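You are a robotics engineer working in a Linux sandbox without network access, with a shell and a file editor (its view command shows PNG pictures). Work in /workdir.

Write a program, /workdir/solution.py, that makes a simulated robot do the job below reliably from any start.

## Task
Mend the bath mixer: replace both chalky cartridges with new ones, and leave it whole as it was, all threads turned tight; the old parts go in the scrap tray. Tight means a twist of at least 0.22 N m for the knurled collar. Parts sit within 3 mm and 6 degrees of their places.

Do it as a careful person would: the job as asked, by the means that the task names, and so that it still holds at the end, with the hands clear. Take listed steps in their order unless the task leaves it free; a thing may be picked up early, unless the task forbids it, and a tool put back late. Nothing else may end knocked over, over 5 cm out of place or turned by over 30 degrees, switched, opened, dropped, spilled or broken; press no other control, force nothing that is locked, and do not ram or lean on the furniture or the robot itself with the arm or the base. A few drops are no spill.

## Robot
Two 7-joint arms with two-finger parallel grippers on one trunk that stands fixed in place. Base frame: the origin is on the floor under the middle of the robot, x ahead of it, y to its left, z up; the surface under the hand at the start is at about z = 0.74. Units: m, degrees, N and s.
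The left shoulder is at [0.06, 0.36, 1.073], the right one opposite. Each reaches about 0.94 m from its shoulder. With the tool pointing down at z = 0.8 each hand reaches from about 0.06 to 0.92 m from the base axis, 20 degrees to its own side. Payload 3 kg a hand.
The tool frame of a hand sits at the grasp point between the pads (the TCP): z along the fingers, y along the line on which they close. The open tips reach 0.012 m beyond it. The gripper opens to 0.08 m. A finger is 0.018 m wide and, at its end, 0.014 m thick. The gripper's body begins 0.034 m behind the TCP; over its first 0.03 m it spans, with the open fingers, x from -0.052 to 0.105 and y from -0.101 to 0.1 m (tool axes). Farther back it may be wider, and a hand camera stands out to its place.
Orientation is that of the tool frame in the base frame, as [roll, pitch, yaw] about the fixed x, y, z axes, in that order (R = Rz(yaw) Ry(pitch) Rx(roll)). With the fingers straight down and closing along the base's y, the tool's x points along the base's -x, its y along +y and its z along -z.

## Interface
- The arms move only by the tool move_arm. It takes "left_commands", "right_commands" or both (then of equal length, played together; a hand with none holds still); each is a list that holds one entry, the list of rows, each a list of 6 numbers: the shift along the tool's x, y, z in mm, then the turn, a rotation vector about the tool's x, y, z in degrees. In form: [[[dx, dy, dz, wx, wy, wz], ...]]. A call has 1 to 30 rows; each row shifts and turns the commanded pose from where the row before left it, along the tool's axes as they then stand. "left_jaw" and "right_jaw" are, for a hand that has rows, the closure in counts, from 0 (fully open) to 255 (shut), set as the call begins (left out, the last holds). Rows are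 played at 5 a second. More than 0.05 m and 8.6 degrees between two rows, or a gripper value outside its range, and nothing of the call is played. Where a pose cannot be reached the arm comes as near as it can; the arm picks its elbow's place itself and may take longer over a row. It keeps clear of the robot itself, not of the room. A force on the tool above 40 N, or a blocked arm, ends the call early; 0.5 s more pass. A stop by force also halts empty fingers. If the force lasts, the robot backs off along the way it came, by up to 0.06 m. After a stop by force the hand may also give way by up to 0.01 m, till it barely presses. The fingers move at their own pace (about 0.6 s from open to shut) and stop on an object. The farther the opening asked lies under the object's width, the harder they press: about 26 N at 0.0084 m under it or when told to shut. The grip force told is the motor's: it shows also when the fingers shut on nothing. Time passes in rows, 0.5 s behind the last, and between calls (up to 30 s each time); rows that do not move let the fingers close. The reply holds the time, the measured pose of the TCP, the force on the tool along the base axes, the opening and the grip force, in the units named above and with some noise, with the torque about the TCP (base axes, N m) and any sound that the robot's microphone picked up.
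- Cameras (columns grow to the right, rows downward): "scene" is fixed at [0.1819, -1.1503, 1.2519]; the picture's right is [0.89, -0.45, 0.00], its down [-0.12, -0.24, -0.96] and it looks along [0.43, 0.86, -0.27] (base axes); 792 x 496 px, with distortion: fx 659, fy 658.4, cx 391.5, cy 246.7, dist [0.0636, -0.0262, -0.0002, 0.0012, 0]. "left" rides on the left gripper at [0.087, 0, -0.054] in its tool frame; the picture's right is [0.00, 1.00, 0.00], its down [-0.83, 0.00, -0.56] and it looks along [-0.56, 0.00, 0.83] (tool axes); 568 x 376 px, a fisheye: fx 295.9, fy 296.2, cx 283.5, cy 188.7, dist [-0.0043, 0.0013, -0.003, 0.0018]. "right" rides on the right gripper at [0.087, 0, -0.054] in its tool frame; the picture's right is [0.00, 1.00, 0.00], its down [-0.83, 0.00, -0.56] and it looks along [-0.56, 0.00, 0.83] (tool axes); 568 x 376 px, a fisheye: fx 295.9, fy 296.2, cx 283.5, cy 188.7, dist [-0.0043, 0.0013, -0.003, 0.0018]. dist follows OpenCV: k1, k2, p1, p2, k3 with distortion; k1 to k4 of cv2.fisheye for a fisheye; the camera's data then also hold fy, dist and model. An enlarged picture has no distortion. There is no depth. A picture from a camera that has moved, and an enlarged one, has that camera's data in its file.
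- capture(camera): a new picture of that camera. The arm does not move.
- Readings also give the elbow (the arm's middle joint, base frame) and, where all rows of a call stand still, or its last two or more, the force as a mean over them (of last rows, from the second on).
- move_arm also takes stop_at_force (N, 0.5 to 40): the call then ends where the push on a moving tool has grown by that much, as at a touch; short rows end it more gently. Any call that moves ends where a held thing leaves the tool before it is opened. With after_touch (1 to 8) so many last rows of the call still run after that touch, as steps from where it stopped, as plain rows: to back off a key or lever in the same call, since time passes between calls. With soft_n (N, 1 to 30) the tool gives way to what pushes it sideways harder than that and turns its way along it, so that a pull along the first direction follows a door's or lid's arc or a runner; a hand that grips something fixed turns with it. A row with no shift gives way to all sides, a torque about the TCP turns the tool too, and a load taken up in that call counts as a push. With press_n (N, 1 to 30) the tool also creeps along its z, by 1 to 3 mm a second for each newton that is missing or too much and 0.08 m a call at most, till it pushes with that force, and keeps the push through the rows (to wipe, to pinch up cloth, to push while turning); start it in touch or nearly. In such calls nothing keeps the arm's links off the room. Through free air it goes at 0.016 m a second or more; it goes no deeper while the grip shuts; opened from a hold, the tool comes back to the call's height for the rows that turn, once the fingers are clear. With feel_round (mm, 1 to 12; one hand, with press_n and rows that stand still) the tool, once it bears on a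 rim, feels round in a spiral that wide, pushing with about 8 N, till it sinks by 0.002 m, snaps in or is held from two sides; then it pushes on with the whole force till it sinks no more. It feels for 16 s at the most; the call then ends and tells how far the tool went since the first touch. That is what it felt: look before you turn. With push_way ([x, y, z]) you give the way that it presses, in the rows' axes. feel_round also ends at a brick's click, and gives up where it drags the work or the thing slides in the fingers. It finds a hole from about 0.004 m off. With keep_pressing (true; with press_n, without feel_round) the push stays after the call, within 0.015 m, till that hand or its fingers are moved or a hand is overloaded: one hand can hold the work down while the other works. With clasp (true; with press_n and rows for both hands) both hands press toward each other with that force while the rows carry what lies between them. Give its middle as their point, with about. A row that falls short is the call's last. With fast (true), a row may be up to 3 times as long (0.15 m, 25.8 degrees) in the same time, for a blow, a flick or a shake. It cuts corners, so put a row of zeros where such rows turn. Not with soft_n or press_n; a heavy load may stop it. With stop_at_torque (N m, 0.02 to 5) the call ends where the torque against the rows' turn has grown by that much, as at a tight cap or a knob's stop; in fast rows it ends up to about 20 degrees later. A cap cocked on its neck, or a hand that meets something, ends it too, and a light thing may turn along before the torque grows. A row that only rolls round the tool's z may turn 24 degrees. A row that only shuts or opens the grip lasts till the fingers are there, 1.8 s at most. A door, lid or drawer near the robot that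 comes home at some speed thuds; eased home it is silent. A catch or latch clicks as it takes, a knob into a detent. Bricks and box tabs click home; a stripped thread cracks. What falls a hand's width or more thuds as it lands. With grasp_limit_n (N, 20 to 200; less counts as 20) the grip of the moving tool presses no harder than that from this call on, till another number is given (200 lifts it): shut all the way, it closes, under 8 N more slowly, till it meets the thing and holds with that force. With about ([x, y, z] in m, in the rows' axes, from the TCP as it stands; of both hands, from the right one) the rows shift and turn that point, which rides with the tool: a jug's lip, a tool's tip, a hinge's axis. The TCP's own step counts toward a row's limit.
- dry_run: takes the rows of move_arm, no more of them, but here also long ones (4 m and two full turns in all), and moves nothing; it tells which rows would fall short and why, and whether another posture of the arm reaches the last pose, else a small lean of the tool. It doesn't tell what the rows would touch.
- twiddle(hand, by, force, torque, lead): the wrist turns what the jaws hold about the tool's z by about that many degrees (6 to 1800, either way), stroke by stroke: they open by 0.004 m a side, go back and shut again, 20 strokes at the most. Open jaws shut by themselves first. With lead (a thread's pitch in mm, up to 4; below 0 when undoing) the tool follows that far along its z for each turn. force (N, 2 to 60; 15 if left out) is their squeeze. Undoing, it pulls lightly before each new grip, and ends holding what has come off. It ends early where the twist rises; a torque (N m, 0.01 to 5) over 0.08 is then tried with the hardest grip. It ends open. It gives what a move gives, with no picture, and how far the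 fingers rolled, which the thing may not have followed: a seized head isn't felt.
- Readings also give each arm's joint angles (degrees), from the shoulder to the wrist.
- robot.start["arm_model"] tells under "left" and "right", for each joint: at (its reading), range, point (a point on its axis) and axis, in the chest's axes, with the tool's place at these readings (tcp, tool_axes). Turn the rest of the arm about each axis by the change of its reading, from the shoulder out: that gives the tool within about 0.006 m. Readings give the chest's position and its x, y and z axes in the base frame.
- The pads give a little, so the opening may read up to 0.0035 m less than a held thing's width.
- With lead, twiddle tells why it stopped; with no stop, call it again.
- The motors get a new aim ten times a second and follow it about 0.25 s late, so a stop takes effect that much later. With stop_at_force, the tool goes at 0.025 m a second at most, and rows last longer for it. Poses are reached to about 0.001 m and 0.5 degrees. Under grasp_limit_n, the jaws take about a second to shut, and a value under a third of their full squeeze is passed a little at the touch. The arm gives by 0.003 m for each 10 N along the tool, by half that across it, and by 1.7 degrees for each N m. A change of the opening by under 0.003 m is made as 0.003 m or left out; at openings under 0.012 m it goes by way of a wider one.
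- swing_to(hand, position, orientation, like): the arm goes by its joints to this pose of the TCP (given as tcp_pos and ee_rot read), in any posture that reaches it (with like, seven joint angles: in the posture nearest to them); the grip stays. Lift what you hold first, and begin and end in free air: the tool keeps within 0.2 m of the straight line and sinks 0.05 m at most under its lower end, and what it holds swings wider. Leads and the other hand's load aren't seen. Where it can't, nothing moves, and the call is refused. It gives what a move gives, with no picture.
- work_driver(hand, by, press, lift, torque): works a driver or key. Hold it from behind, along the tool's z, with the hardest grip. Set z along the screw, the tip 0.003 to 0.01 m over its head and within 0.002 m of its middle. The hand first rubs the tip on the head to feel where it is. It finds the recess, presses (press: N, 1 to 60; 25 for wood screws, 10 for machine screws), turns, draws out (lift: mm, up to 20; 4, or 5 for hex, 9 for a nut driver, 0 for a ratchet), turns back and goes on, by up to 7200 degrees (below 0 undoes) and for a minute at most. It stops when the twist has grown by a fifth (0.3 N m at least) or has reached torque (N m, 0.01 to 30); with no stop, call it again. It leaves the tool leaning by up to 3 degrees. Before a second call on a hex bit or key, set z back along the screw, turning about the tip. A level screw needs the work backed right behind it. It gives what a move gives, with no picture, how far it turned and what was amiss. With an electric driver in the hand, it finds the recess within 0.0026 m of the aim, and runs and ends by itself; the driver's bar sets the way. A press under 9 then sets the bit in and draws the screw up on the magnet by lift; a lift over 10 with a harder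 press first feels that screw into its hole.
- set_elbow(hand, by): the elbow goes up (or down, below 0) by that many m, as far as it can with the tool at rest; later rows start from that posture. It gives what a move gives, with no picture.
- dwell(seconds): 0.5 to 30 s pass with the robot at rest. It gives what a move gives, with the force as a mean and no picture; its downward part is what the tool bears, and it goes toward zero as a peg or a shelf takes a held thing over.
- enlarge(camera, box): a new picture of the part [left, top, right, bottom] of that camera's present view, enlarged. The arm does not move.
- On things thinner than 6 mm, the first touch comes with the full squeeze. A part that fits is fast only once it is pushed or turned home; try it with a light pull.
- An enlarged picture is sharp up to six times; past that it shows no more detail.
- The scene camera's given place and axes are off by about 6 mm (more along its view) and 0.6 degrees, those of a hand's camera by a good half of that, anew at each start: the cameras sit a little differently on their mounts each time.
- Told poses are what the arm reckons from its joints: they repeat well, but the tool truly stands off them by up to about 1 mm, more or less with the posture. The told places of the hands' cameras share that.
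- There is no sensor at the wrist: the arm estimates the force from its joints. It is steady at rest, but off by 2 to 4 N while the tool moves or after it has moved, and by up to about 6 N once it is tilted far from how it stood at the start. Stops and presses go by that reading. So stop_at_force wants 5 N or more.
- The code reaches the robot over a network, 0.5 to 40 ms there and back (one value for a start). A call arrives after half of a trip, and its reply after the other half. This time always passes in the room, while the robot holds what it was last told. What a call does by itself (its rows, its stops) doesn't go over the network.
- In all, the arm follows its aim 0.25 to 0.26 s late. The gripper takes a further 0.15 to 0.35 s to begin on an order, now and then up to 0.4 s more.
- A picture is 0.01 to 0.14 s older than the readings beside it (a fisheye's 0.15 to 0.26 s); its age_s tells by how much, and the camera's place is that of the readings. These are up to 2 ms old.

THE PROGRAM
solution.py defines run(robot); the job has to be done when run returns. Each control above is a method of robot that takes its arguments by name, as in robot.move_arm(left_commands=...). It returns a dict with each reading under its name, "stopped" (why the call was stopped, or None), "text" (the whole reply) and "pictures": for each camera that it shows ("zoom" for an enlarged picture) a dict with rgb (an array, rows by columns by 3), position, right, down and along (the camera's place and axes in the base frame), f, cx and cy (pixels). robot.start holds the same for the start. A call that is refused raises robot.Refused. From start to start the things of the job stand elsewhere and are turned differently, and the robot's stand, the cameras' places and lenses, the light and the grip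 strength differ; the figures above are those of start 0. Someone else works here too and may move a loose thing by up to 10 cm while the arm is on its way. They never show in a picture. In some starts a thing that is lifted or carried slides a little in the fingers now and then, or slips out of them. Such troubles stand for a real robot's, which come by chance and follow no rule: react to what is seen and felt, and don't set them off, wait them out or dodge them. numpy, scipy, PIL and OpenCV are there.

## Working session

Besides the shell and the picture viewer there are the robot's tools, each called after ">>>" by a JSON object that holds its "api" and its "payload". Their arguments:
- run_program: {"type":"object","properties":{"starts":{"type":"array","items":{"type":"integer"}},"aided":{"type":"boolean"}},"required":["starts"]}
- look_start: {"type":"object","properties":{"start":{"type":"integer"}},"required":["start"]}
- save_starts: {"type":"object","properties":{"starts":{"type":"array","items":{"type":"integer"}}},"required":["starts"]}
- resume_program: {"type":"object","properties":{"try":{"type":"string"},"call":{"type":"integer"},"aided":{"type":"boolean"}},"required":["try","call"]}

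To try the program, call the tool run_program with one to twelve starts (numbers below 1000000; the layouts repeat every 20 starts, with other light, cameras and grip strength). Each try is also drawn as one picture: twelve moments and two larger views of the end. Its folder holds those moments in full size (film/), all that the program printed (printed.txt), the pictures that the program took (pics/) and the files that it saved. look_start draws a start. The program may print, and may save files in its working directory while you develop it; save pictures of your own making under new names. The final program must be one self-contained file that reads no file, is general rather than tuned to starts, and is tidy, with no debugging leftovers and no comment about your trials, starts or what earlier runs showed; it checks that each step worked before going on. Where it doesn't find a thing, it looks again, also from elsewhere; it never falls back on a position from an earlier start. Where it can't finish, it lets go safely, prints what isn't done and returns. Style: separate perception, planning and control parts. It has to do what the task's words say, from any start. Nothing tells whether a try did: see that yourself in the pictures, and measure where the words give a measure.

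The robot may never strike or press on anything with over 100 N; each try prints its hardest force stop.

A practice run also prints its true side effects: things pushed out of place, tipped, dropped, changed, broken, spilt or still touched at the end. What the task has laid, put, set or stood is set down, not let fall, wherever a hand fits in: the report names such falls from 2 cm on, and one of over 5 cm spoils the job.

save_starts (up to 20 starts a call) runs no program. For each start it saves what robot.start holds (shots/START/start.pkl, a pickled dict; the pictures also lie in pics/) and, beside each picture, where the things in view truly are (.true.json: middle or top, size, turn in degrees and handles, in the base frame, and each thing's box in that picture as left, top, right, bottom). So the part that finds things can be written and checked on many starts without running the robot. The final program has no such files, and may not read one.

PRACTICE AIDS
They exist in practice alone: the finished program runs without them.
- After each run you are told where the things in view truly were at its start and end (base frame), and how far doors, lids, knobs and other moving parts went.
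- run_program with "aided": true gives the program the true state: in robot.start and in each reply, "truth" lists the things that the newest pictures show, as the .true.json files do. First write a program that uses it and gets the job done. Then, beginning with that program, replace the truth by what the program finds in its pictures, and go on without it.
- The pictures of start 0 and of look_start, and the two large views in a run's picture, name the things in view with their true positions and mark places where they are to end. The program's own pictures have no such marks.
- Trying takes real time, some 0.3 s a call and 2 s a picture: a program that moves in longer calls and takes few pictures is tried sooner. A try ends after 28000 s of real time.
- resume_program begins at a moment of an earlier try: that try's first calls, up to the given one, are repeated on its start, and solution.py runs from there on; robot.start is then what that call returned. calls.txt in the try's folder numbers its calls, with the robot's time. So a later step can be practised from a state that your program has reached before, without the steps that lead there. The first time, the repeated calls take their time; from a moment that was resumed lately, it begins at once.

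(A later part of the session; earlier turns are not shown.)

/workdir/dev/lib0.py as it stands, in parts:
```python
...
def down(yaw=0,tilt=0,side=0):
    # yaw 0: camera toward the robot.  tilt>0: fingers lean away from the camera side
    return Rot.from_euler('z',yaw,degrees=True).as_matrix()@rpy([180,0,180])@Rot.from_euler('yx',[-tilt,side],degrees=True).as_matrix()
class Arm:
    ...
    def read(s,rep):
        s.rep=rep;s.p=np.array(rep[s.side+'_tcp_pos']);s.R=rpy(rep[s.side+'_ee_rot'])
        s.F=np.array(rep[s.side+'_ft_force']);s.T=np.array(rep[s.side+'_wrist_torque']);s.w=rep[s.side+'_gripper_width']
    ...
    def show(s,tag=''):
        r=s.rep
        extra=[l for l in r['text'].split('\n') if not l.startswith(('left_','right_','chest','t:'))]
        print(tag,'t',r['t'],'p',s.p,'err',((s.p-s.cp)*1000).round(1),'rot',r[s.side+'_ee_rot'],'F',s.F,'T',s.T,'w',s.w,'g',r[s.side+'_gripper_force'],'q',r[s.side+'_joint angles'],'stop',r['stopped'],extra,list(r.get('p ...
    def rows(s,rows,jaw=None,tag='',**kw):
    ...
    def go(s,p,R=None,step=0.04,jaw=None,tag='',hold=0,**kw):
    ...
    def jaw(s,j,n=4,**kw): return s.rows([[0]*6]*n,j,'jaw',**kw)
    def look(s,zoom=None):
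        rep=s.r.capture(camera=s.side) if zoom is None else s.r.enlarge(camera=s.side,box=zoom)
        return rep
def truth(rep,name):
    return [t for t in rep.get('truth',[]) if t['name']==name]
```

```bash
cd /workdir; cat runs/003_start3/printed.txt | cut -c1-220 | head -12; ls runs/003_start3/pics; cat > dev/mont.py <<'EOF'
import sys,glob
from PIL import Image, ImageDraw
def mont(fs,out='/workdir/tmp/a.png',cols=2,scale=1.0):
    ims=[Image.open(f).convert('RGB') if isinstance(f,str) else Image.fromarray(f) for f in fs]
    ims=[i.resize((int(i.width*scale),int(i.height*scale)),Image.LANCZOS) for i in ims]
    w=max(i.width for i in ims);h=max(i.height for i in ims)
    im=Image.new('RGB',(w*cols,h*((len(ims)+cols-1)//cols)))
    for k,i in enumerate(ims):
        if isinstance(fs[k],str): ImageDraw.Draw(i).text((3,3),fs[k].split('/')[-1],fill=(255,0,255))
        im.paste(i,((k%cols)*w,(k//cols)*h))
    im.save(out)
if __name__=='__main__':
    mont(sys.argv[3:],cols=int(sys.argv[1]),scale=float(sys.argv[2]))
EOF
python3 dev/mont.py 3 1 runs/003_start3/pics/00[1-7]*.png
```

```text
 (0.5s) t 1.1 p [ 0.4498 -0.3501  1.0496] err [-0.2 -0.1 -0.4] rot [179.8, 0.0, -179.9] F [0.9 1.5 1.3] T [-0.17  0.01 -0.11] w 0.0799 g 0.0 q [2.0, -26.4, -0.6, 148.8, 0.0, 57.6, 1.3] stop None ["right joints allow a tu
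above (0.9s) t 3.2 p [0.6809 0.045  0.9803] err [0.9 0.  0.3] rot [179.9, -0.1, -179.9] F [0.6 2.2 1.4] T [-0.47  0.1   0.1 ] w 0.0799 g 0.0 q [17.3, 31.5, 11.9, 88.0, -7.1, 61.4, 31.0] stop None ["left joints allow a tu
dict_keys(['stopped', 'text', 't', 'left_tcp_pos', 'left_ee_rot', 'left_ft_force', 'left_wrist_torque', 'left_gripper_width', 'left_gripper_force', 'left_joint angles', 'left_elbow', 'right_tcp_pos', 'right_ee_rot', 'rig
near (0.4s) t 4.2 p [0.6812 0.0447 0.9002] err [ 1.2 -0.3  0.2] rot [-180.0, 0.0, 180.0] F [-1.6  1.8  2.9] T [-0.42 -0.05  0.15] w 0.0799 g 0.0 q [17.9, 37.2, 10.9, 91.1, -8.2, 52.5, 31.6] stop None ["left joints allow 
near45 (0.7s) t 5.9 p [0.6812 0.0454 0.9001] err [1.2 0.4 0.1] rot [-179.9, -0.1, -134.9] F [0.1 1.1 0.6] T [-0.34 -0.03  0.03] w 0.0799 g 0.0 q [24.6, 36.5, 2.7, 91.4, -1.8, 52.0, 73.0] stop None ["left joints allow a t
at (0.8s) t 7.8 p [0.6808 0.0453 0.8659] err [ 0.8  0.3 -0.1] rot [-179.8, -0.1, -135.1] F [-1.   1.7  1.8] T [-0.31 -0.1   0.13] w 0.0799 g 0.1 q [24.7, 39.6, 2.6, 91.7, -1.9, 48.6, 72.8] stop None ["left joints allow a
jaw (1.9s) t 10.3 p [0.6805 0.0454 0.8655] err [ 0.5  0.4 -0.5] rot [-179.9, -0.1, -135.1] F [-3.3  2.1  0.7] T [-0.36 -0.16  0.09] w 0.0304 g 32.6 q [24.7, 39.6, 2.6, 91.8, -1.9, 48.6, 72.8] stop None ["left joints allo
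pull (1.1s) t 11.5 p [0.6807 0.0455 0.8675] err [ 0.7  0.5 -0.5] rot [-179.8, -0.1, -135.1] F [-0.9  2.3 -0.7] T [-0.4   0.    0.09] w 0.0304 g 33.4 q [24.7, 39.4, 2.6, 91.8, -1.9, 48.7, 72.8] stop None ["left joints all
pull (1.1s) t 12.7 p [0.6809 0.0454 0.87  ] err [ 0.9  0.4 -0. ] rot [-179.9, -0.1, -135.1] F [-0.5  1.6  1.4] T [-0.37 -0.03  0.03] w 0.0304 g 32.8 q [24.7, 39.2, 2.6, 91.8, -1.9, 49.0, 72.8] stop None ["left joints all
pull (0.7s) t 13.8 p [0.681  0.0455 0.8721] err [1.  0.5 0.1] rot [-179.9, -0.1, -135.1] F [-0.5  1.5  1.2] T [-0.36 -0.05  0.05] w 0.0304 g 32.7 q [24.7, 39.0, 2.6, 91.8, -1.9, 49.2, 72.8] stop None ["left joints allow 
pull (0.7s) t 14.9 p [0.681  0.0456 0.8739] err [ 1.   0.6 -0.1] rot [-179.9, -0.1, -135.1] F [-0.6  2.5  0.9] T [-0.43 -0.03  0.08] w 0.0304 g 33.3 q [24.7, 38.8, 2.6, 91.8, -1.9, 49.3, 72.8] stop None ["left joints all
pull (0.7s) t 16.0 p [0.681  0.0456 0.8754] err [ 1.   0.6 -0.6] rot [-179.9, -0.1, -135.1] F [-1.2  2.5  1.4] T [-0.41 -0.07  0.1 ] w 0.0304 g 33.3 q [24.7, 38.7, 2.6, 91.8, -1.9, 49.5, 72.8] stop None ["left joints all
000_left.json
000_left.png
000_right.json
000_right.png
000_scene.json
000_scene.png
003_left.json
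003_left.png
005_left.json
005_left.png
006_zoom.json
006_zoom.png
009_left.json
009_left.png
011_left.json
011_left.png
013_left.json
013_left.png
025_left.json
025_left.png
026_scene.json
026_scene.png
```

View /workdir/tmp/a.png

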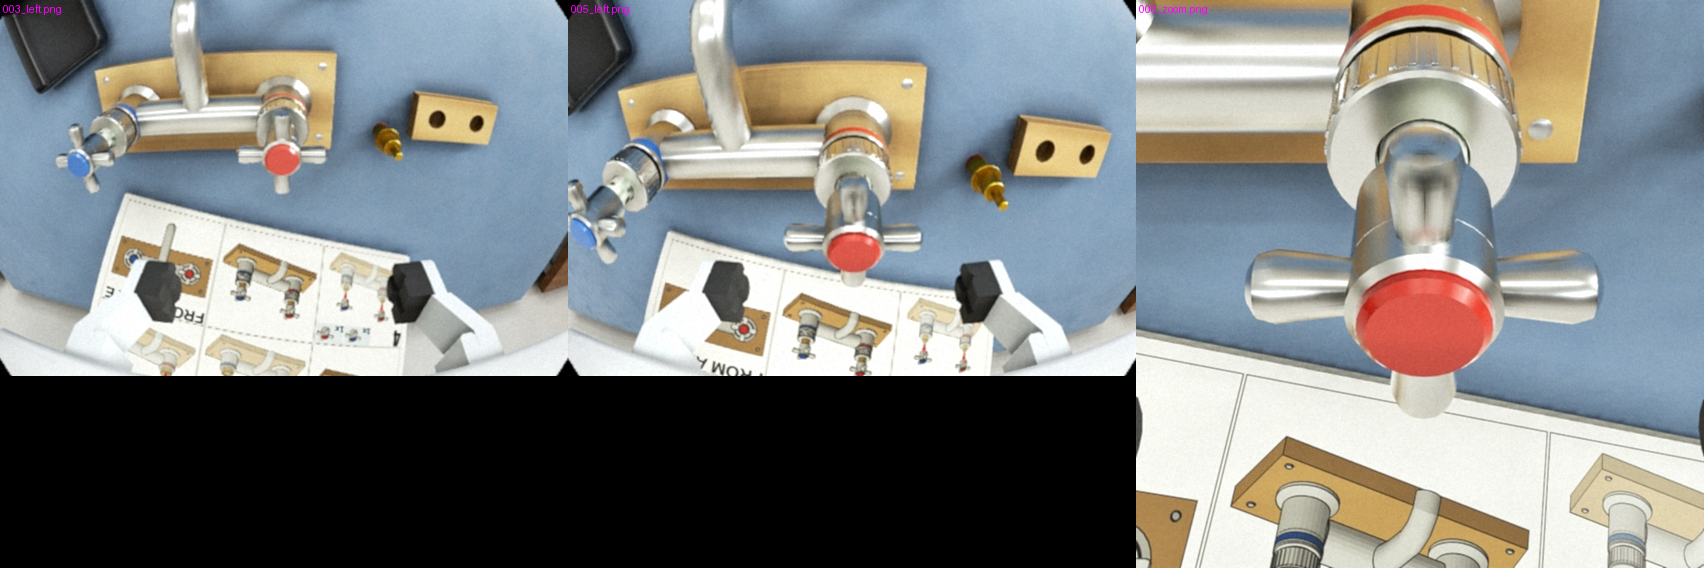

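View /workdir/runs/003_start3/film.png

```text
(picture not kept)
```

```bash
cd /workdir; python3 dev/mont.py 3 1 runs/003_start3/pics/0{11,13,25}*.png; cat > /tmp/x.py <<'EOF'
def tr(robot,*names):
    rep=robot.capture(camera='scene')
    for n in names: print('  TRUE',n,[(t['centre'],t['yaw'],t['tilt']) for t in truth(rep,n) if 'centre' in t])
def run(robot):
    L=Arm(robot,'left');R=Arm(robot,'right')
    h=np.array([0.68,0.045,0])
    L.rows([[0]*6])
    L.go([0.48,0.15,0.92])
    L.go([0.48,0.15,0.775])
    L.go([0.48,0.15,0.755],step=0.004,stop_at_force=6)
    L.jaw(100)
    L.go([0.48,0.15,0.80])
    L.look();L.look([184,130,384,330])
    L.go([0.48,0.15,0.92],down(0),jaw=0)
    L.go(h+[0,0,0.90])
    L.look();L.look([184,130,384,330])
    L.go(h+[0,0,0.8325],step=0.01,stop_at_force=8)
    L.look()
    L.jaw(255,6)
    L.look();L.look([184,176,384,376])
    tr(robot,'knurled collar','hot tap handle')
    for i in range(6):
        t=time.time()
        rep=robot.twiddle(hand='left',by=-360,force=30,lead=-2)
        L.read(rep);L.show('tw %.1f'%(time.time()-t))
        tr(robot,'knurled collar')
        L.look()
        if L.rep['left_gripper_force']>5: break
EOF
cat dev/lib0.py /tmp/x.py > solution.py; sed -i 's/l.startswith((.left_.,.right_.,.chest.,.t:.))/l.startswith(("left_","right_","chest","t:")) and "joints allow" not in l/' dev/lib0.py; cat dev/lib0.py /tmp/x.py > solution.py; tail -3 runs/003_start3/calls.txt
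```

```text
21 20.7 s move_arm
22 20.7 s capture
23 20.7 s capture
```

View /workdir/tmp/a.png

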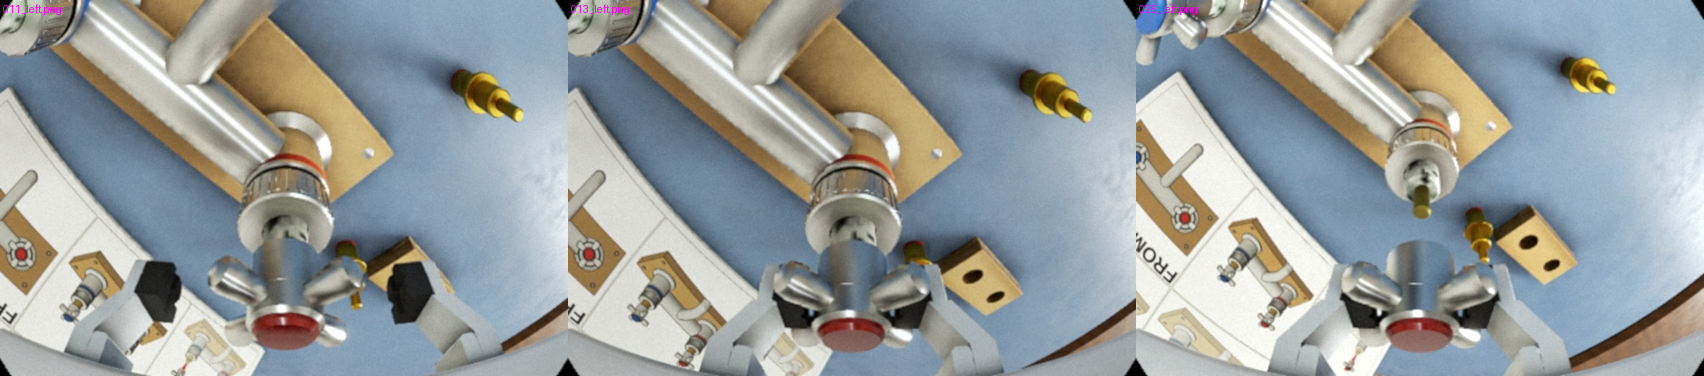

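>>> {"api": "resume_program", "payload": {"try": "runs/003_start3", "call": 23, "aided": true}}

```text
start 3: the program ran to its end; ended at 161 s after 30 calls; force stops 0; side effects: mixer collar hot is still touched; picture: runs/004_start3/film.png
truly, at the start (base frame, m): brass cartridge middle [0.714, 0.154, 0.772], turned 75.0 degrees; hot tap handle middle [0.68, 0.045, 0.863], turned -90.0 degrees; brass cartridge middle [0.559, 0.096, 0.772], turned -28.0 degrees; cold tap handle middle [0.68, -0.105, 0.863], turned -90.0 degrees; knurled collar middle [0.68, 0.045, 0.821], turned -90.0 degrees; knurled collar middle [0.68, -0.105, 0.821], turned -90.0 degrees; chalky cartridge middle [0.68, 0.045, 0.832], turned -90.0 degrees; chalky cartridge middle [0.68, -0.105, 0.832], turned -90.0 degrees; scrap tray top [0.563, -0.213, 0.744], turned -70.0 degrees; scrap tray middle [0.563, -0.213, 0.752], turned -70.0 degrees; spares block middle [0.69, 0.24, 0.749], turned -90.0 degrees
truly, at the end (base frame, m): brass cartridge middle [0.714, 0.154, 0.772], turned 75.0 degrees; hot tap handle middle [0.48, 0.148, 0.757], turned -90.0 degrees; brass cartridge middle [0.559, 0.096, 0.772], turned -27.0 degrees; cold tap handle middle [0.68, -0.105, 0.863], turned -90.0 degrees; knurled collar middle [0.68, 0.045, 0.833], turned -179.0 degrees; knurled collar middle [0.68, -0.105, 0.821], turned -90.0 degrees; chalky cartridge middle [0.68, 0.045, 0.832], turned -90.0 degrees; chalky cartridge middle [0.68, -0.105, 0.832], turned -90.0 degrees; scrap tray top [0.563, -0.213, 0.744], turned -70.0 degrees; spares block middle [0.69, 0.24, 0.749], turned -90.0 degrees; leaflet middle [0.947, 0.011, 0.873], turned -106.0 degrees; scrap tray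 middle [0.563, -0.213, 0.752], turned -70.0 degrees
8 -0.2  2.3] T [-0.18 -0.08  0.11] w 0.0484 g 0.0 q [24.0, 18.8, 2.1, 142.9, -1.7, 18.2, 72.6] stop None [] []
 (1.0s) t 32.2 p [0.4791 0.1512 0.9208] err [-0.9  1.2  0.8] rot [179.9, -0.3, -180.0] F [-0.6  3.1 -0.4] T [-0.63 -0.06  0.1 ] w 0.0799 g 0.0 q [17.4, 0.8, 9.1, 142.8, -0.1, 36.8, 26.5] stop None [] []
 (1.3s) t 34.0 p [0.6797 0.0467 0.8999] err [-0.3  1.7 -0.1] rot [179.8, -0.5, -179.8] F [0.4 1.5 0.3] T [-0.18  0.12  0.17] w 0.0799 g 0.0 q [20.6, 36.8, 7.5, 91.2, -5.6, 53.0, 30.2] stop None [] []
 (1.8s) t 37.1 p [0.6796 0.0468 0.8321] err [-0.4  1.8 -0.4] rot [179.9, -0.4, -179.7] F [-0.8  1.7  0.9] T [-0.34 -0.09  0.2 ] w 0.0799 g 0.0 q [21.1, 43.0, 6.8, 91.5, -6.3, 46.2, 30.7] stop None [] []
jaw (3.3s) t 39.7 p [0.6793 0.0454 0.8323] err [-0.7  0.4 -0.2] rot [179.7, -0.1, -179.8] F [ 2.8 -2.6  0.7] T [-0.15  0.    0.24] w 0.0394 g 33.1 q [21.4, 43.0, 6.6, 91.6, -6.6, 46.0, 31.0] stop None [] []
  TRUE knurled collar [([0.68, 0.045, 0.821], -90.0, 0), ([0.68, -0.105, 0.821], -90.0, 0)]
  TRUE hot tap handle [([0.48, 0.148, 0.757], -90.0, 0)]
tw 40.3 t 73.2 p [0.6802 0.0453 0.8337] err [0.2 0.3 1.2] rot [179.9, 0.0, -179.5] F [-0.7  0.5 -0.1] T [-0.19  0.    0.1 ] w 0.0605 g 0.1 q [23.0, 42.8, 4.7, 91.5, -4.6, 45.9, 30.1] stop None ['fingers rolled: -360.0', 'strokes: 4'] []
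  TRUE knurled collar [([0.68, 0.045, 0.823], -90.0, 0), ([0.68, -0.105, 0.821], -90.0, 0)]
tw 32.8 t 107.3 p [0.6797 0.0452 0.8356] err [-0.3  0.2  3.1] rot [179.9, -0.3, -179.3] F [-0.1  0.6  0.5] T [-0.23  0.06  0.14] w 0.0605 g 0.1 q [23.7, 42.6, 3.8, 91.4, -3.4, 46.5, 29.5] stop None ['fingers rolled: -360.0', 'strokes: 4'] []
  TRUE knurled collar [([0.68, 0.045, 0.825], -90.0, 0), ([0.68, -0.105, 0.821], -90.0, 0)]
tw 24.3 t 141.8 p [0.6803 0.045  0.8381] err [0.3 0.  5.6] rot [-179.4, -0.5, -178.8] F [-0.9  2.9  1.2] T [-0.32  0.18  0.18] w 0.0605 g 0.1 q [23.8, 42.4, 3.6, 91.4, -2.3, 46.5, 29.2] stop None ['fingers rolled: -360.0', 'strokes: 4'] []
  TRUE knurled collar [([0.68, 0.045, 0.827], -89.0, 0), ([0.68, -0.105, 0.821], -90.0, 0)]
tw 18.5 t 161.1 p [0.6802 0.0442 0.8433] err [ 0.2 -0.8 10.8] rot [179.3, -0.8, -88.5] F [0.7 0.4 0.4] T [-0.31  0.1   0.06] w 0.0394 g 33.0 q [37.9, 42.8, -13.3, 91.0, 13.5, 48.0, 110.5] stop it has come off its thread and is still held ['fingers rolled: -270.0', 'strokes: 3', 'stopped: it has come off its thread and is still held'] []
  TRUE knurled collar [([0.68, 0.045, 0.833], -179.0, 2), ([0.68, -0.105, 0.821], -90.0, 0)]
```

```bash
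cd /workdir; cat runs/004_start3/printed.txt | cut -c1-260 | head -8; ls runs/004_start3/pics/*.png | xargs -n1 basename | tr '\n' ' '; python3 dev/mont.py 3 1 $(ls runs/004_start3/pics/*{left,zoom}.png | sort | grep -v 000_ | sed -n '1,7p;$p'); tail -3 runs/004_start3/calls.txt
```

```text
 (0.7s) t 21.4 p [0.6808 0.0453 0.9121] err [ 0.  -0.1 -0.2] rot [-179.9, -0.1, -135.1] F [ 0.4  1.7 -0.4] T [-0.31 -0.13  0.12] w 0.0304 g 33.2 q [24.7, 35.5, 2.6, 91.2, -1.7, 53.2, 72.7] stop None [] []
 (2.3s) t 23.9 p [0.4805 0.1486 0.9193] err [ 0.5 -1.4 -0.7] rot [-179.9, -0.1, -135.1] F [1.2 1.1 2.2] T [-0.16  0.18  0.05] w 0.0304 g 32.9 q [23.5, 1.2, 3.2, 142.6, 0.2, 36.1, 71.4] stop None [] []
 (1.2s) t 25.2 p [0.4794 0.1491 0.7741] err [-0.6 -0.9 -0.9] rot [-179.8, -0.1, -135.1] F [-0.9  1.1  1.5] T [-0.22 -0.07  0.08] w 0.0304 g 33.5 q [24.3, 23.5, 1.9, 141.4, -2.3, 15.0, 73.1] stop None [] []
 (1.9s) t 27.1 p [0.4807 0.1486 0.7595] err [ 0.7 -1.4  4.5] rot [-179.8, -0.1, -135.1] F [-0.1 -0.1  1.2] T [-0.21 -0.03  0.03] w 0.0304 g 33.2 q [24.6, 26.1, 1.6, 140.5, -2.4, 13.3, 73.2] stop stopped in row 6 (left hand): the force on the tool changed by as
jaw (2.2s) t 29.6 p [0.4803 0.1497 0.7595] err [-0.4  1.1  0. ] rot [-179.8, -0.1, -135.1] F [-0.1 -0.2  1.5] T [-0.17 -0.05 -0.03] w 0.0484 g 0.0 q [24.4, 26.0, 1.6, 140.7, -2.4, 13.2, 73.1] stop None [] []
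 (0.7s) t 30.5 p [0.4786 0.1511 0.8003] err [-1.4  1.1  0.3] rot [-179.8, -0.1, -135.1] F [-0.8 -0.2  2.3] T [-0.18 -0.08  0.11] w 0.0484 g 0.0 q [24.0, 18.8, 2.1, 142.9, -1.7, 18.2, 72.6] stop None [] []
 (1.0s) t 32.2 p [0.4791 0.1512 0.9208] err [-0.9  1.2  0.8] rot [179.9, -0.3, -180.0] F [-0.6  3.1 -0.4] T [-0.63 -0.06  0.1 ] w 0.0799 g 0.0 q [17.4, 0.8, 9.1, 142.8, -0.1, 36.8, 26.5] stop None [] []
 (1.3s) t 34.0 p [0.6797 0.0467 0.8999] err [-0.3  1.7 -0.1] rot [179.8, -0.5, -179.8] F [0.4 1.5 0.3] T [-0.18  0.12  0.17] w 0.0799 g 0.0 q [20.6, 36.8, 7.5, 91.2, -5.6, 53.0, 30.2] stop None [] []
027_scene.png 035_left.png 036_zoom.png 040_left.png 041_zoom.png 043_left.png 046_left.png 047_zoom.png 048_scene.png 051_scene.png 052_left.png 055_scene.png 056_left.png 059_scene.png 060_left.png 063_scene.png 064_left.png 51 161.1 s twiddle
52 161.1 s capture
53 161.2 s capture
```

View /workdir/tmp/a.png

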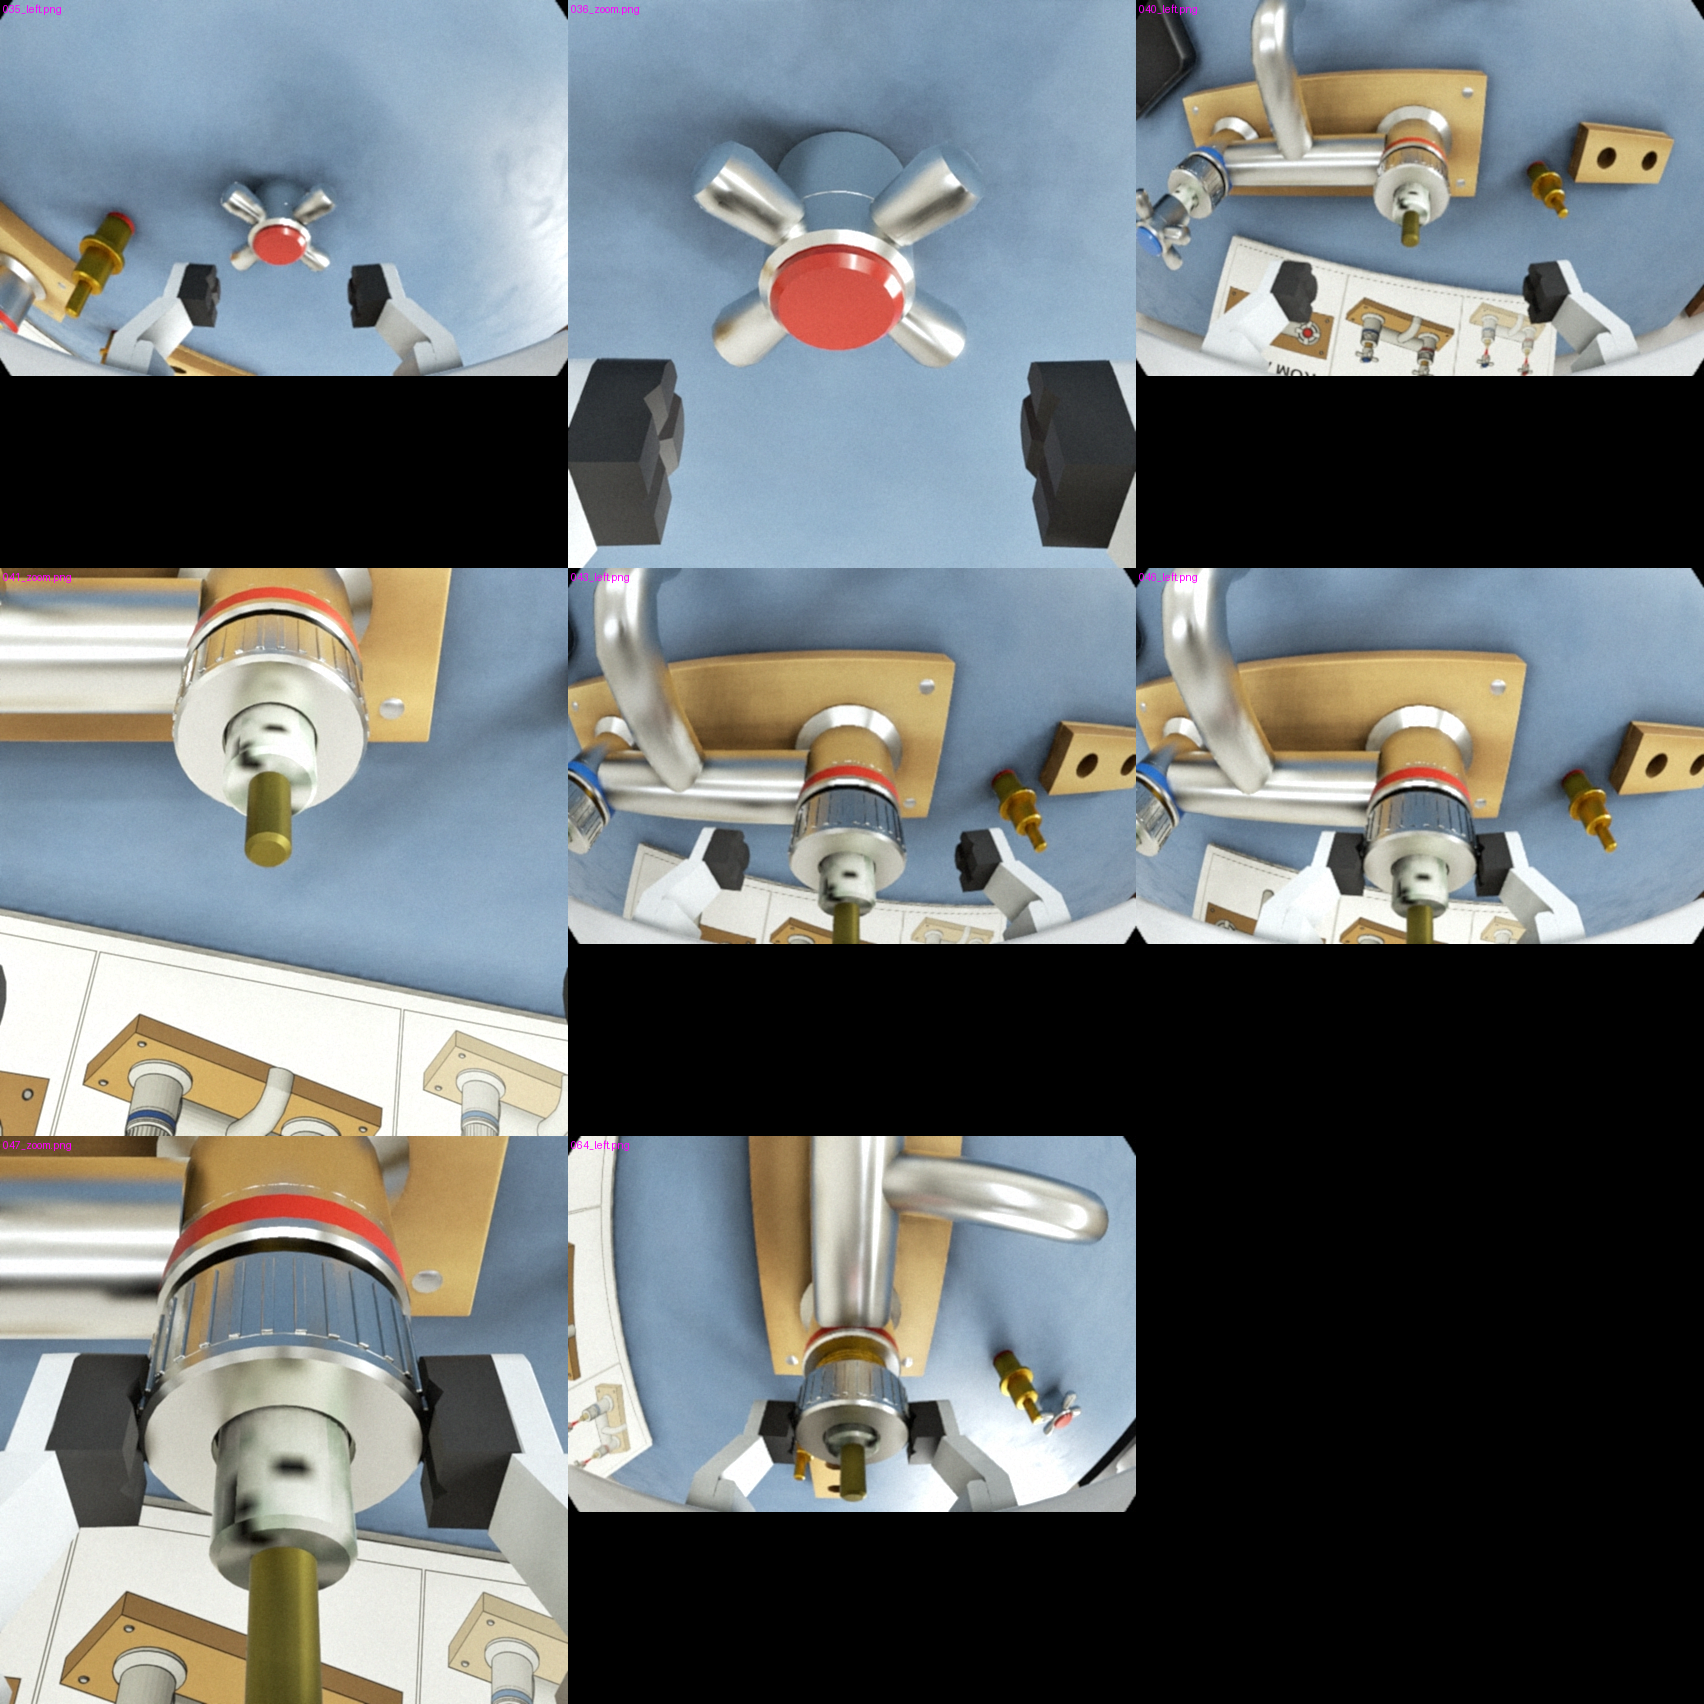

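```bash
cd /workdir; cat >> dev/lib0.py <<'EOF'
def tr(robot,*names):
    rep=robot.capture(camera='scene')
    for n in names: print('  TRUE',n,[(t['centre'],t['yaw'],t['tilt']) for t in truth(rep,n) if 'centre' in t])
def fine(L,p,R=None,n=3,tol=0.0002):
    R=L.cR.copy() if R is None else R
    for i in range(n):
        e=np.array(p)-L.p; eR=R@L.R.T
        if np.linalg.norm(e)<tol and Rot.from_matrix(eR).magnitude()<0.003: break
        L.go(L.cp+e,eR@L.cR,tag='fine')
EOF
cat > /tmp/x.py <<'EOF'
def run(robot):
    L=Arm(robot,'left');R=Arm(robot,'right')
    h=np.array([0.68,0.045,0])
    L.go(L.cp+[0,0,0.06],step=0.005)
    L.look([184,176,384,376])
    L.go([0.47,0.25,0.90],down(0))
    L.go([0.47,0.25,0.77])
    L.go([0.47,0.25,0.755],step=0.004,stop_at_force=6)
    L.jaw(60)
    L.go([0.47,0.25,0.80])
    L.look([184,130,384,330])
    L.go([0.47,0.25,0.90],jaw=120)
    L.go(h+[0,0,0.90])
    fine(L,h+[0,0,0.90],down(0))
    L.look([184,130,384,330])
    L.go(L.cp+[0,0,-0.058],step=0.01,stop_at_force=8)
    fine(L,h+[0,0,0.842],down(0))
    L.jaw(255,6)
    L.look([184,176,384,376])
    for i in range(4):
        L.go(L.cp+[0,0,0.002],tag='pull',hold=2)
    L.go(L.cp+[0,0,0.04],tag='lift',step=0.005)
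    L.look([184,130,384,330])
    tr(robot,'chalky cartridge','knurled collar')
    L.go([0.56,-0.2,0.90])
    L.go([0.56,-0.2,0.80])
    L.go([0.56,-0.2,0.775],step=0.004,stop_at_force=6)
    L.jaw(120)
    L.go([0.56,-0.2,0.90])
    L.look()
    L.go(h+[0,0,0.90])
    L.look([184,130,384,330])
    L.go(h+[0.06,0,0.86])
    L.look([184,60,384,260])
    tr(robot,'chalky cartridge','knurled collar')
EOF
cat dev/lib0.py /tmp/x.py > solution.py
```

```text
(no output)
```

>>> {"api": "resume_program", "payload": {"try": "runs/004_start3", "call": 53, "aided": true}}

```text
start 3: the program ran to its end; ended at 202 s after 38 calls; force stops 0; side effects: none; picture: runs/005_start3/film.png
truly, at the start (base frame, m): brass cartridge middle [0.714, 0.154, 0.772], turned 75.0 degrees; hot tap handle middle [0.68, 0.045, 0.863], turned -90.0 degrees; brass cartridge middle [0.559, 0.096, 0.772], turned -28.0 degrees; cold tap handle middle [0.68, -0.105, 0.863], turned -90.0 degrees; knurled collar middle [0.68, 0.045, 0.821], turned -90.0 degrees; knurled collar middle [0.68, -0.105, 0.821], turned -90.0 degrees; chalky cartridge middle [0.68, 0.045, 0.832], turned -90.0 degrees; chalky cartridge middle [0.68, -0.105, 0.832], turned -90.0 degrees; scrap tray top [0.563, -0.213, 0.744], turned -70.0 degrees; scrap tray middle [0.563, -0.213, 0.752], turned -70.0 degrees; spares block middle [0.69, 0.24, 0.749], turned -90.0 degrees
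truly, at the end (base frame, m): brass cartridge middle [0.714, 0.154, 0.772], turned 75.0 degrees; hot tap handle middle [0.48, 0.148, 0.757], turned -90.0 degrees; brass cartridge middle [0.559, 0.096, 0.772], turned -27.0 degrees; cold tap handle middle [0.68, -0.105, 0.863], turned -90.0 degrees; knurled collar middle [0.47, 0.25, 0.75], turned 89.0 degrees; knurled collar middle [0.68, -0.105, 0.821], turned -90.0 degrees; chalky cartridge middle [0.561, -0.2, 0.776], turned -90.0 degrees; chalky cartridge middle [0.68, -0.105, 0.832], turned -90.0 degrees; scrap tray top [0.564, -0.214, 0.744], turned -70.0 degrees; leaflet middle [0.947, 0.011, 0.873], turned -106.0 degrees; spares block middle [0.69, 0.24, 0.749], turned -90.0 degrees; scrap tray middle [0.564, -0.214, 0.752], turned -70.0 degrees
p [0.6796 0.0454 0.8466] err [-0.5  0.5 -4.3] rot [179.9, 0.0, 180.0] F [-1.5  1.5 -8.8] T [-0.29  0.04  0.12] w 0.0173 g 33.3 q [29.9, 41.3, -3.5, 91.9, 3.0, 46.9, 25.2] stop None [] []
lift (2.5s) t 191.8 p [0.6801 0.0456 0.8902] err [-0.   0.7 -0.7] rot [179.9, 0.1, 180.0] F [-0.3  2.1 -0.6] T [-0.32 -0.01  0.09] w 0.0173 g 33.1 q [30.0, 37.3, -3.6, 91.8, 2.6, 51.0, 25.4] stop None [] []
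  TRUE chalky cartridge [([0.68, 0.046, 0.88], -90.0, 0), ([0.68, -0.105, 0.832], -90.0, 0)]
  TRUE knurled collar [([0.47, 0.25, 0.75], 89.0, 0), ([0.68, -0.105, 0.821], -90.0, 0)]
 (1.9s) t 193.8 p [ 0.5601 -0.1997  0.8991] err [ 0.1  0.3 -0.9] rot [179.8, 0.1, -179.9] F [1.6 1.1 0.2] T [-0.35  0.21  0.15] w 0.0173 g 33.2 q [48.2, 47.5, 0.0, 72.3, -0.3, 60.3, 48.5] stop None [] []
 (1.3s) t 195.0 p [ 0.5602 -0.2     0.7996] err [ 0.2  0.  -0.4] rot [179.9, 0.1, 180.0] F [-0.8  2.  -1.1] T [-0.4  -0.05  0.18] w 0.0173 g 32.9 q [48.1, 56.6, 0.2, 71.4, -0.4, 52.0, 48.5] stop None [] []
 (2.1s) t 196.7 p [ 0.5604 -0.2001  0.786 ] err [ 0.4 -0.1 11. ] rot [179.9, 0.1, 180.0] F [2.1 0.6 0.3] T [-0.25  0.14  0.23] w 0.0173 g 32.8 q [48.1, 58.2, 0.2, 70.5, -0.4, 51.3, 48.5] stop stopped in row 6 (left hand): the force on the tool changed by as much as was asked; the commanded pose now lies on the row's line, as far along as the tool got ["stopped in row 6 (left hand): the force on the tool changed by as much as was asked; the commanded pose now lies on the row's line, as far along as the tool got"] []
jaw (1.3s) t 198.4 p [ 0.5604 -0.2001  0.786 ] err [0. 0. 0.] rot [179.9, 0.1, 180.0] F [2.  0.6 0.4] T [-0.23  0.16  0.23] w 0.0421 g 0.0 q [48.1, 58.2, 0.2, 70.5, -0.4, 51.3, 48.5] stop None [] []
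 (0.8s) t 199.5 p [ 0.5595 -0.1992  0.9   ] err [-0.5  0.8 -0. ] rot [179.9, 0.1, 180.0] F [-1.   0.  -0.3] T [-0.14 -0.17  0.3 ] w 0.0421 g 0.1 q [48.0, 47.2, 0.4, 72.7, -0.5, 60.2, 48.5] stop None [] []
 (1.3s) t 201.4 p [0.6789 0.045  0.8997] err [-1.1 -0.  -0.3] rot [-180.0, 0.0, 179.9] F [-0.3  0.5  1.4] T [-0.35 -0.13  0.07] w 0.0421 g 0.1 q [28.8, 36.3, -2.2, 91.9, 1.7, 51.8, 25.9] stop None [] []
 (0.7s) t 202.4 p [0.7387 0.0455 0.8594] err [-1.3  0.5 -0.6] rot [179.8, -0.1, 180.0] F [-0.8  0.   1.5] T [-0.2  -0.07  0.15] w 0.0421 g 0.0 q [26.5, 50.3, -2.2, 73.5, 2.0, 56.4, 23.9] stop None [] []
  TRUE chalky cartridge [([0.561, -0.2, 0.776], -90.0, 0), ([0.68, -0.105, 0.832], -90.0, 0)]
  TRUE knurled collar [([0.47, 0.25, 0.75], 89.0, 0), ([0.68, -0.105, 0.821], -90.0, 0)]
```

```bash
cd /workdir; cat runs/005_start3/printed.txt | cut -c1-150 | head -24;  python3 dev/mont.py 3 1 $(ls runs/005_start3/pics/*zoom.png | sort ); tail -3 runs/005_start3/calls.txt
```

```text
 (4.1s) t 164.3 p [0.6797 0.044  0.9037] err [-0.7 -0.1  0.6] rot [179.3, -0.8, -88.5] F [-0.8  1.9 -0.2] T [-0.38  0.03  0.11] w 0.0394 g 33.1 q [38.
 (3.5s) t 167.2 p [0.4689 0.2494 0.9012] err [-1.1 -0.6  1.2] rot [179.8, 0.0, -180.0] F [-0.4  0.6  0.9] T [-0.35  0.02  0.15] w 0.0394 g 32.4 q [25.
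 (1.6s) t 168.5 p [0.4691 0.2499 0.7709] err [-0.9 -0.1  0.9] rot [179.9, 0.1, -180.0] F [-1.3  2.  -0.5] T [-0.37 -0.09  0.12] w 0.0394 g 33.0 q [21.
 (1.7s) t 170.0 p [0.4692 0.2496 0.7601] err [-0.8 -0.4  5.1] rot [179.9, 0.1, -180.0] F [-0.1  0.  -0.1] T [-0.17 -0.07  0.12] w 0.0394 g 33.3 q [21.
jaw (1.5s) t 171.7 p [0.4692 0.2496 0.7601] err [0. 0. 0.] rot [179.9, 0.1, -180.0] F [ 0.1 -0.1  0.6] T [-0.17 -0.04  0.13] w 0.0614 g 0.1 q [21.2, 2
 (0.5s) t 172.4 p [0.4699 0.2494 0.7995] err [-0.1 -0.6 -0.5] rot [179.9, 0.1, -180.0] F [ 1.1  2.1 -0.9] T [-0.15  0.08  0.32] w 0.0614 g 0.1 q [23.8
 (0.8s) t 173.5 p [0.4702 0.2503 0.9001] err [0.2 0.3 0.1] rot [179.8, 0.1, -180.0] F [-1.6  0.9  2. ] T [-0.22 -0.14  0.08] w 0.0425 g 0.0 q [25.2, -
 (1.2s) t 175.6 p [0.68   0.0453 0.8998] err [ 0.   0.3 -0.2] rot [179.7, -0.1, -180.0] F [-1.8  0.1  1.7] T [-0.22 -0.17  0.17] w 0.0425 g 0.1 q [30.
fine (0.4s) t 176.3 p [0.6803 0.0452 0.8995] err [ 0.3  0.5 -0.7] rot [179.9, 0.1, -180.0] F [-0.8  1.5  0.8] T [-0.28 -0.08  0.15] w 0.0425 g 0.0 q [
fine (0.4s) t 177.0 p [0.6802 0.0447 0.9004] err [ 0.5  0.2 -0.3] rot [-179.7, -0.2, -180.0] F [-1.3  2.8  0.6] T [-0.4  -0.19  0.14] w 0.0425 g 0.1 q
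fine (0.4s) t 177.8 p [0.6802 0.0457 0.9001] err [ 0.7  0.9 -0.2] rot [179.9, 0.1, -180.0] F [-0.9  2.7  0.2] T [-0.42 -0.06  0.16] w 0.0425 g 0.2 q [
 (1.7s) t 180.6 p [0.679  0.0459 0.8408] err [-0.5  1.1 -1.5] rot [179.9, 0.1, -180.0] F [ 0.2 -0.1  2.8] T [-0.1   0.2   0.05] w 0.0425 g 0.0 q [29.9
fine (0.7s) t 181.3 p [0.6798 0.044  0.8427] err [-0.7  0.1 -0.8] rot [179.9, 0.1, -180.0] F [0.8 0.6 1.1] T [-0.18  0.26  0.1 ] w 0.0425 g 0.1 q [30.
fine (0.4s) t 182.0 p [0.6806 0.045  0.8419] err [-0.1  0.1 -0.9] rot [-179.7, -0.2, 180.0] F [0.7 0.7 0.7] T [-0.17  0.28  0.08] w 0.0425 g 0.0 q [29
fine (0.5s) t 182.8 p [0.6798 0.0454 0.8419] err [-0.3  0.5 -1. ] rot [179.9, 0.1, 180.0] F [0.  2.4 1. ] T [-0.38  0.2   0.08] w 0.0425 g 0.1 q [29.9
jaw (1.9s) t 185.1 p [0.6798 0.0453 0.842 ] err [-0.3  0.4 -0.9] rot [179.9, 0.1, 180.0] F [-0.2  1.8  1. ] T [-0.34  0.19  0.12] w 0.0173 g 33.1 q [2
pull (1.1s) t 186.2 p [0.6798 0.0453 0.842 ] err [-0.3  0.4 -2.9] rot [179.9, 0.1, 180.0] F [ 0.7  1.8 -4.1] T [-0.37  0.19  0.12] w 0.0173 g 33.5 q [
pull (1.2s) t 187.3 p [0.6798 0.0454 0.8424] err [-0.3  0.5 -4.5] rot [179.9, 0.0, 180.0] F [ 0.1  1.9 -9. ] T [-0.35  0.2   0.1 ] w 0.0173 g 33.0 q [
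pull (1.2s) t 188.4 p [0.6799 0.0456 0.8448] err [-0.2  0.7 -4.1] rot [179.9, 0.0, 180.0] F [-1.3  1.3 -8.8] T [-0.27  0.08  0.1 ] w 0.0173 g 33.0 q [
pull (1.2s) t 189.5 p [0.6796 0.0454 0.8466] err [-0.5  0.5 -4.3] rot [179.9, 0.0, 180.0] F [-1.5  1.5 -8.8] T [-0.29  0.04  0.12] w 0.0173 g 33.3 q [
lift (2.5s) t 191.8 p [0.6801 0.0456 0.8902] err [-0.   0.7 -0.7] rot [179.9, 0.1, 180.0] F [-0.3  2.1 -0.6] T [-0.32 -0.01  0.09] w 0.0173 g 33.1 q [
  TRUE chalky cartridge [([0.68, 0.046, 0.88], -90.0, 0), ([0.68, -0.105, 0.832], -90.0, 0)]
  TRUE knurled collar [([0.47, 0.25, 0.75], 89.0, 0), ([0.68, -0.105, 0.821], -90.0, 0)]
 (1.9s) t 193.8 p [ 0.5601 -0.1997  0.8991] err [ 0.1  0.3 -0.9] rot [179.8, 0.1, -179.9] F [1.6 1.1 0.2] T [-0.35  0.21  0.15] w 0.0173 g 33.2 q [48.
89 202.4 s move_arm
90 202.4 s enlarge
91 202.4 s capture
```

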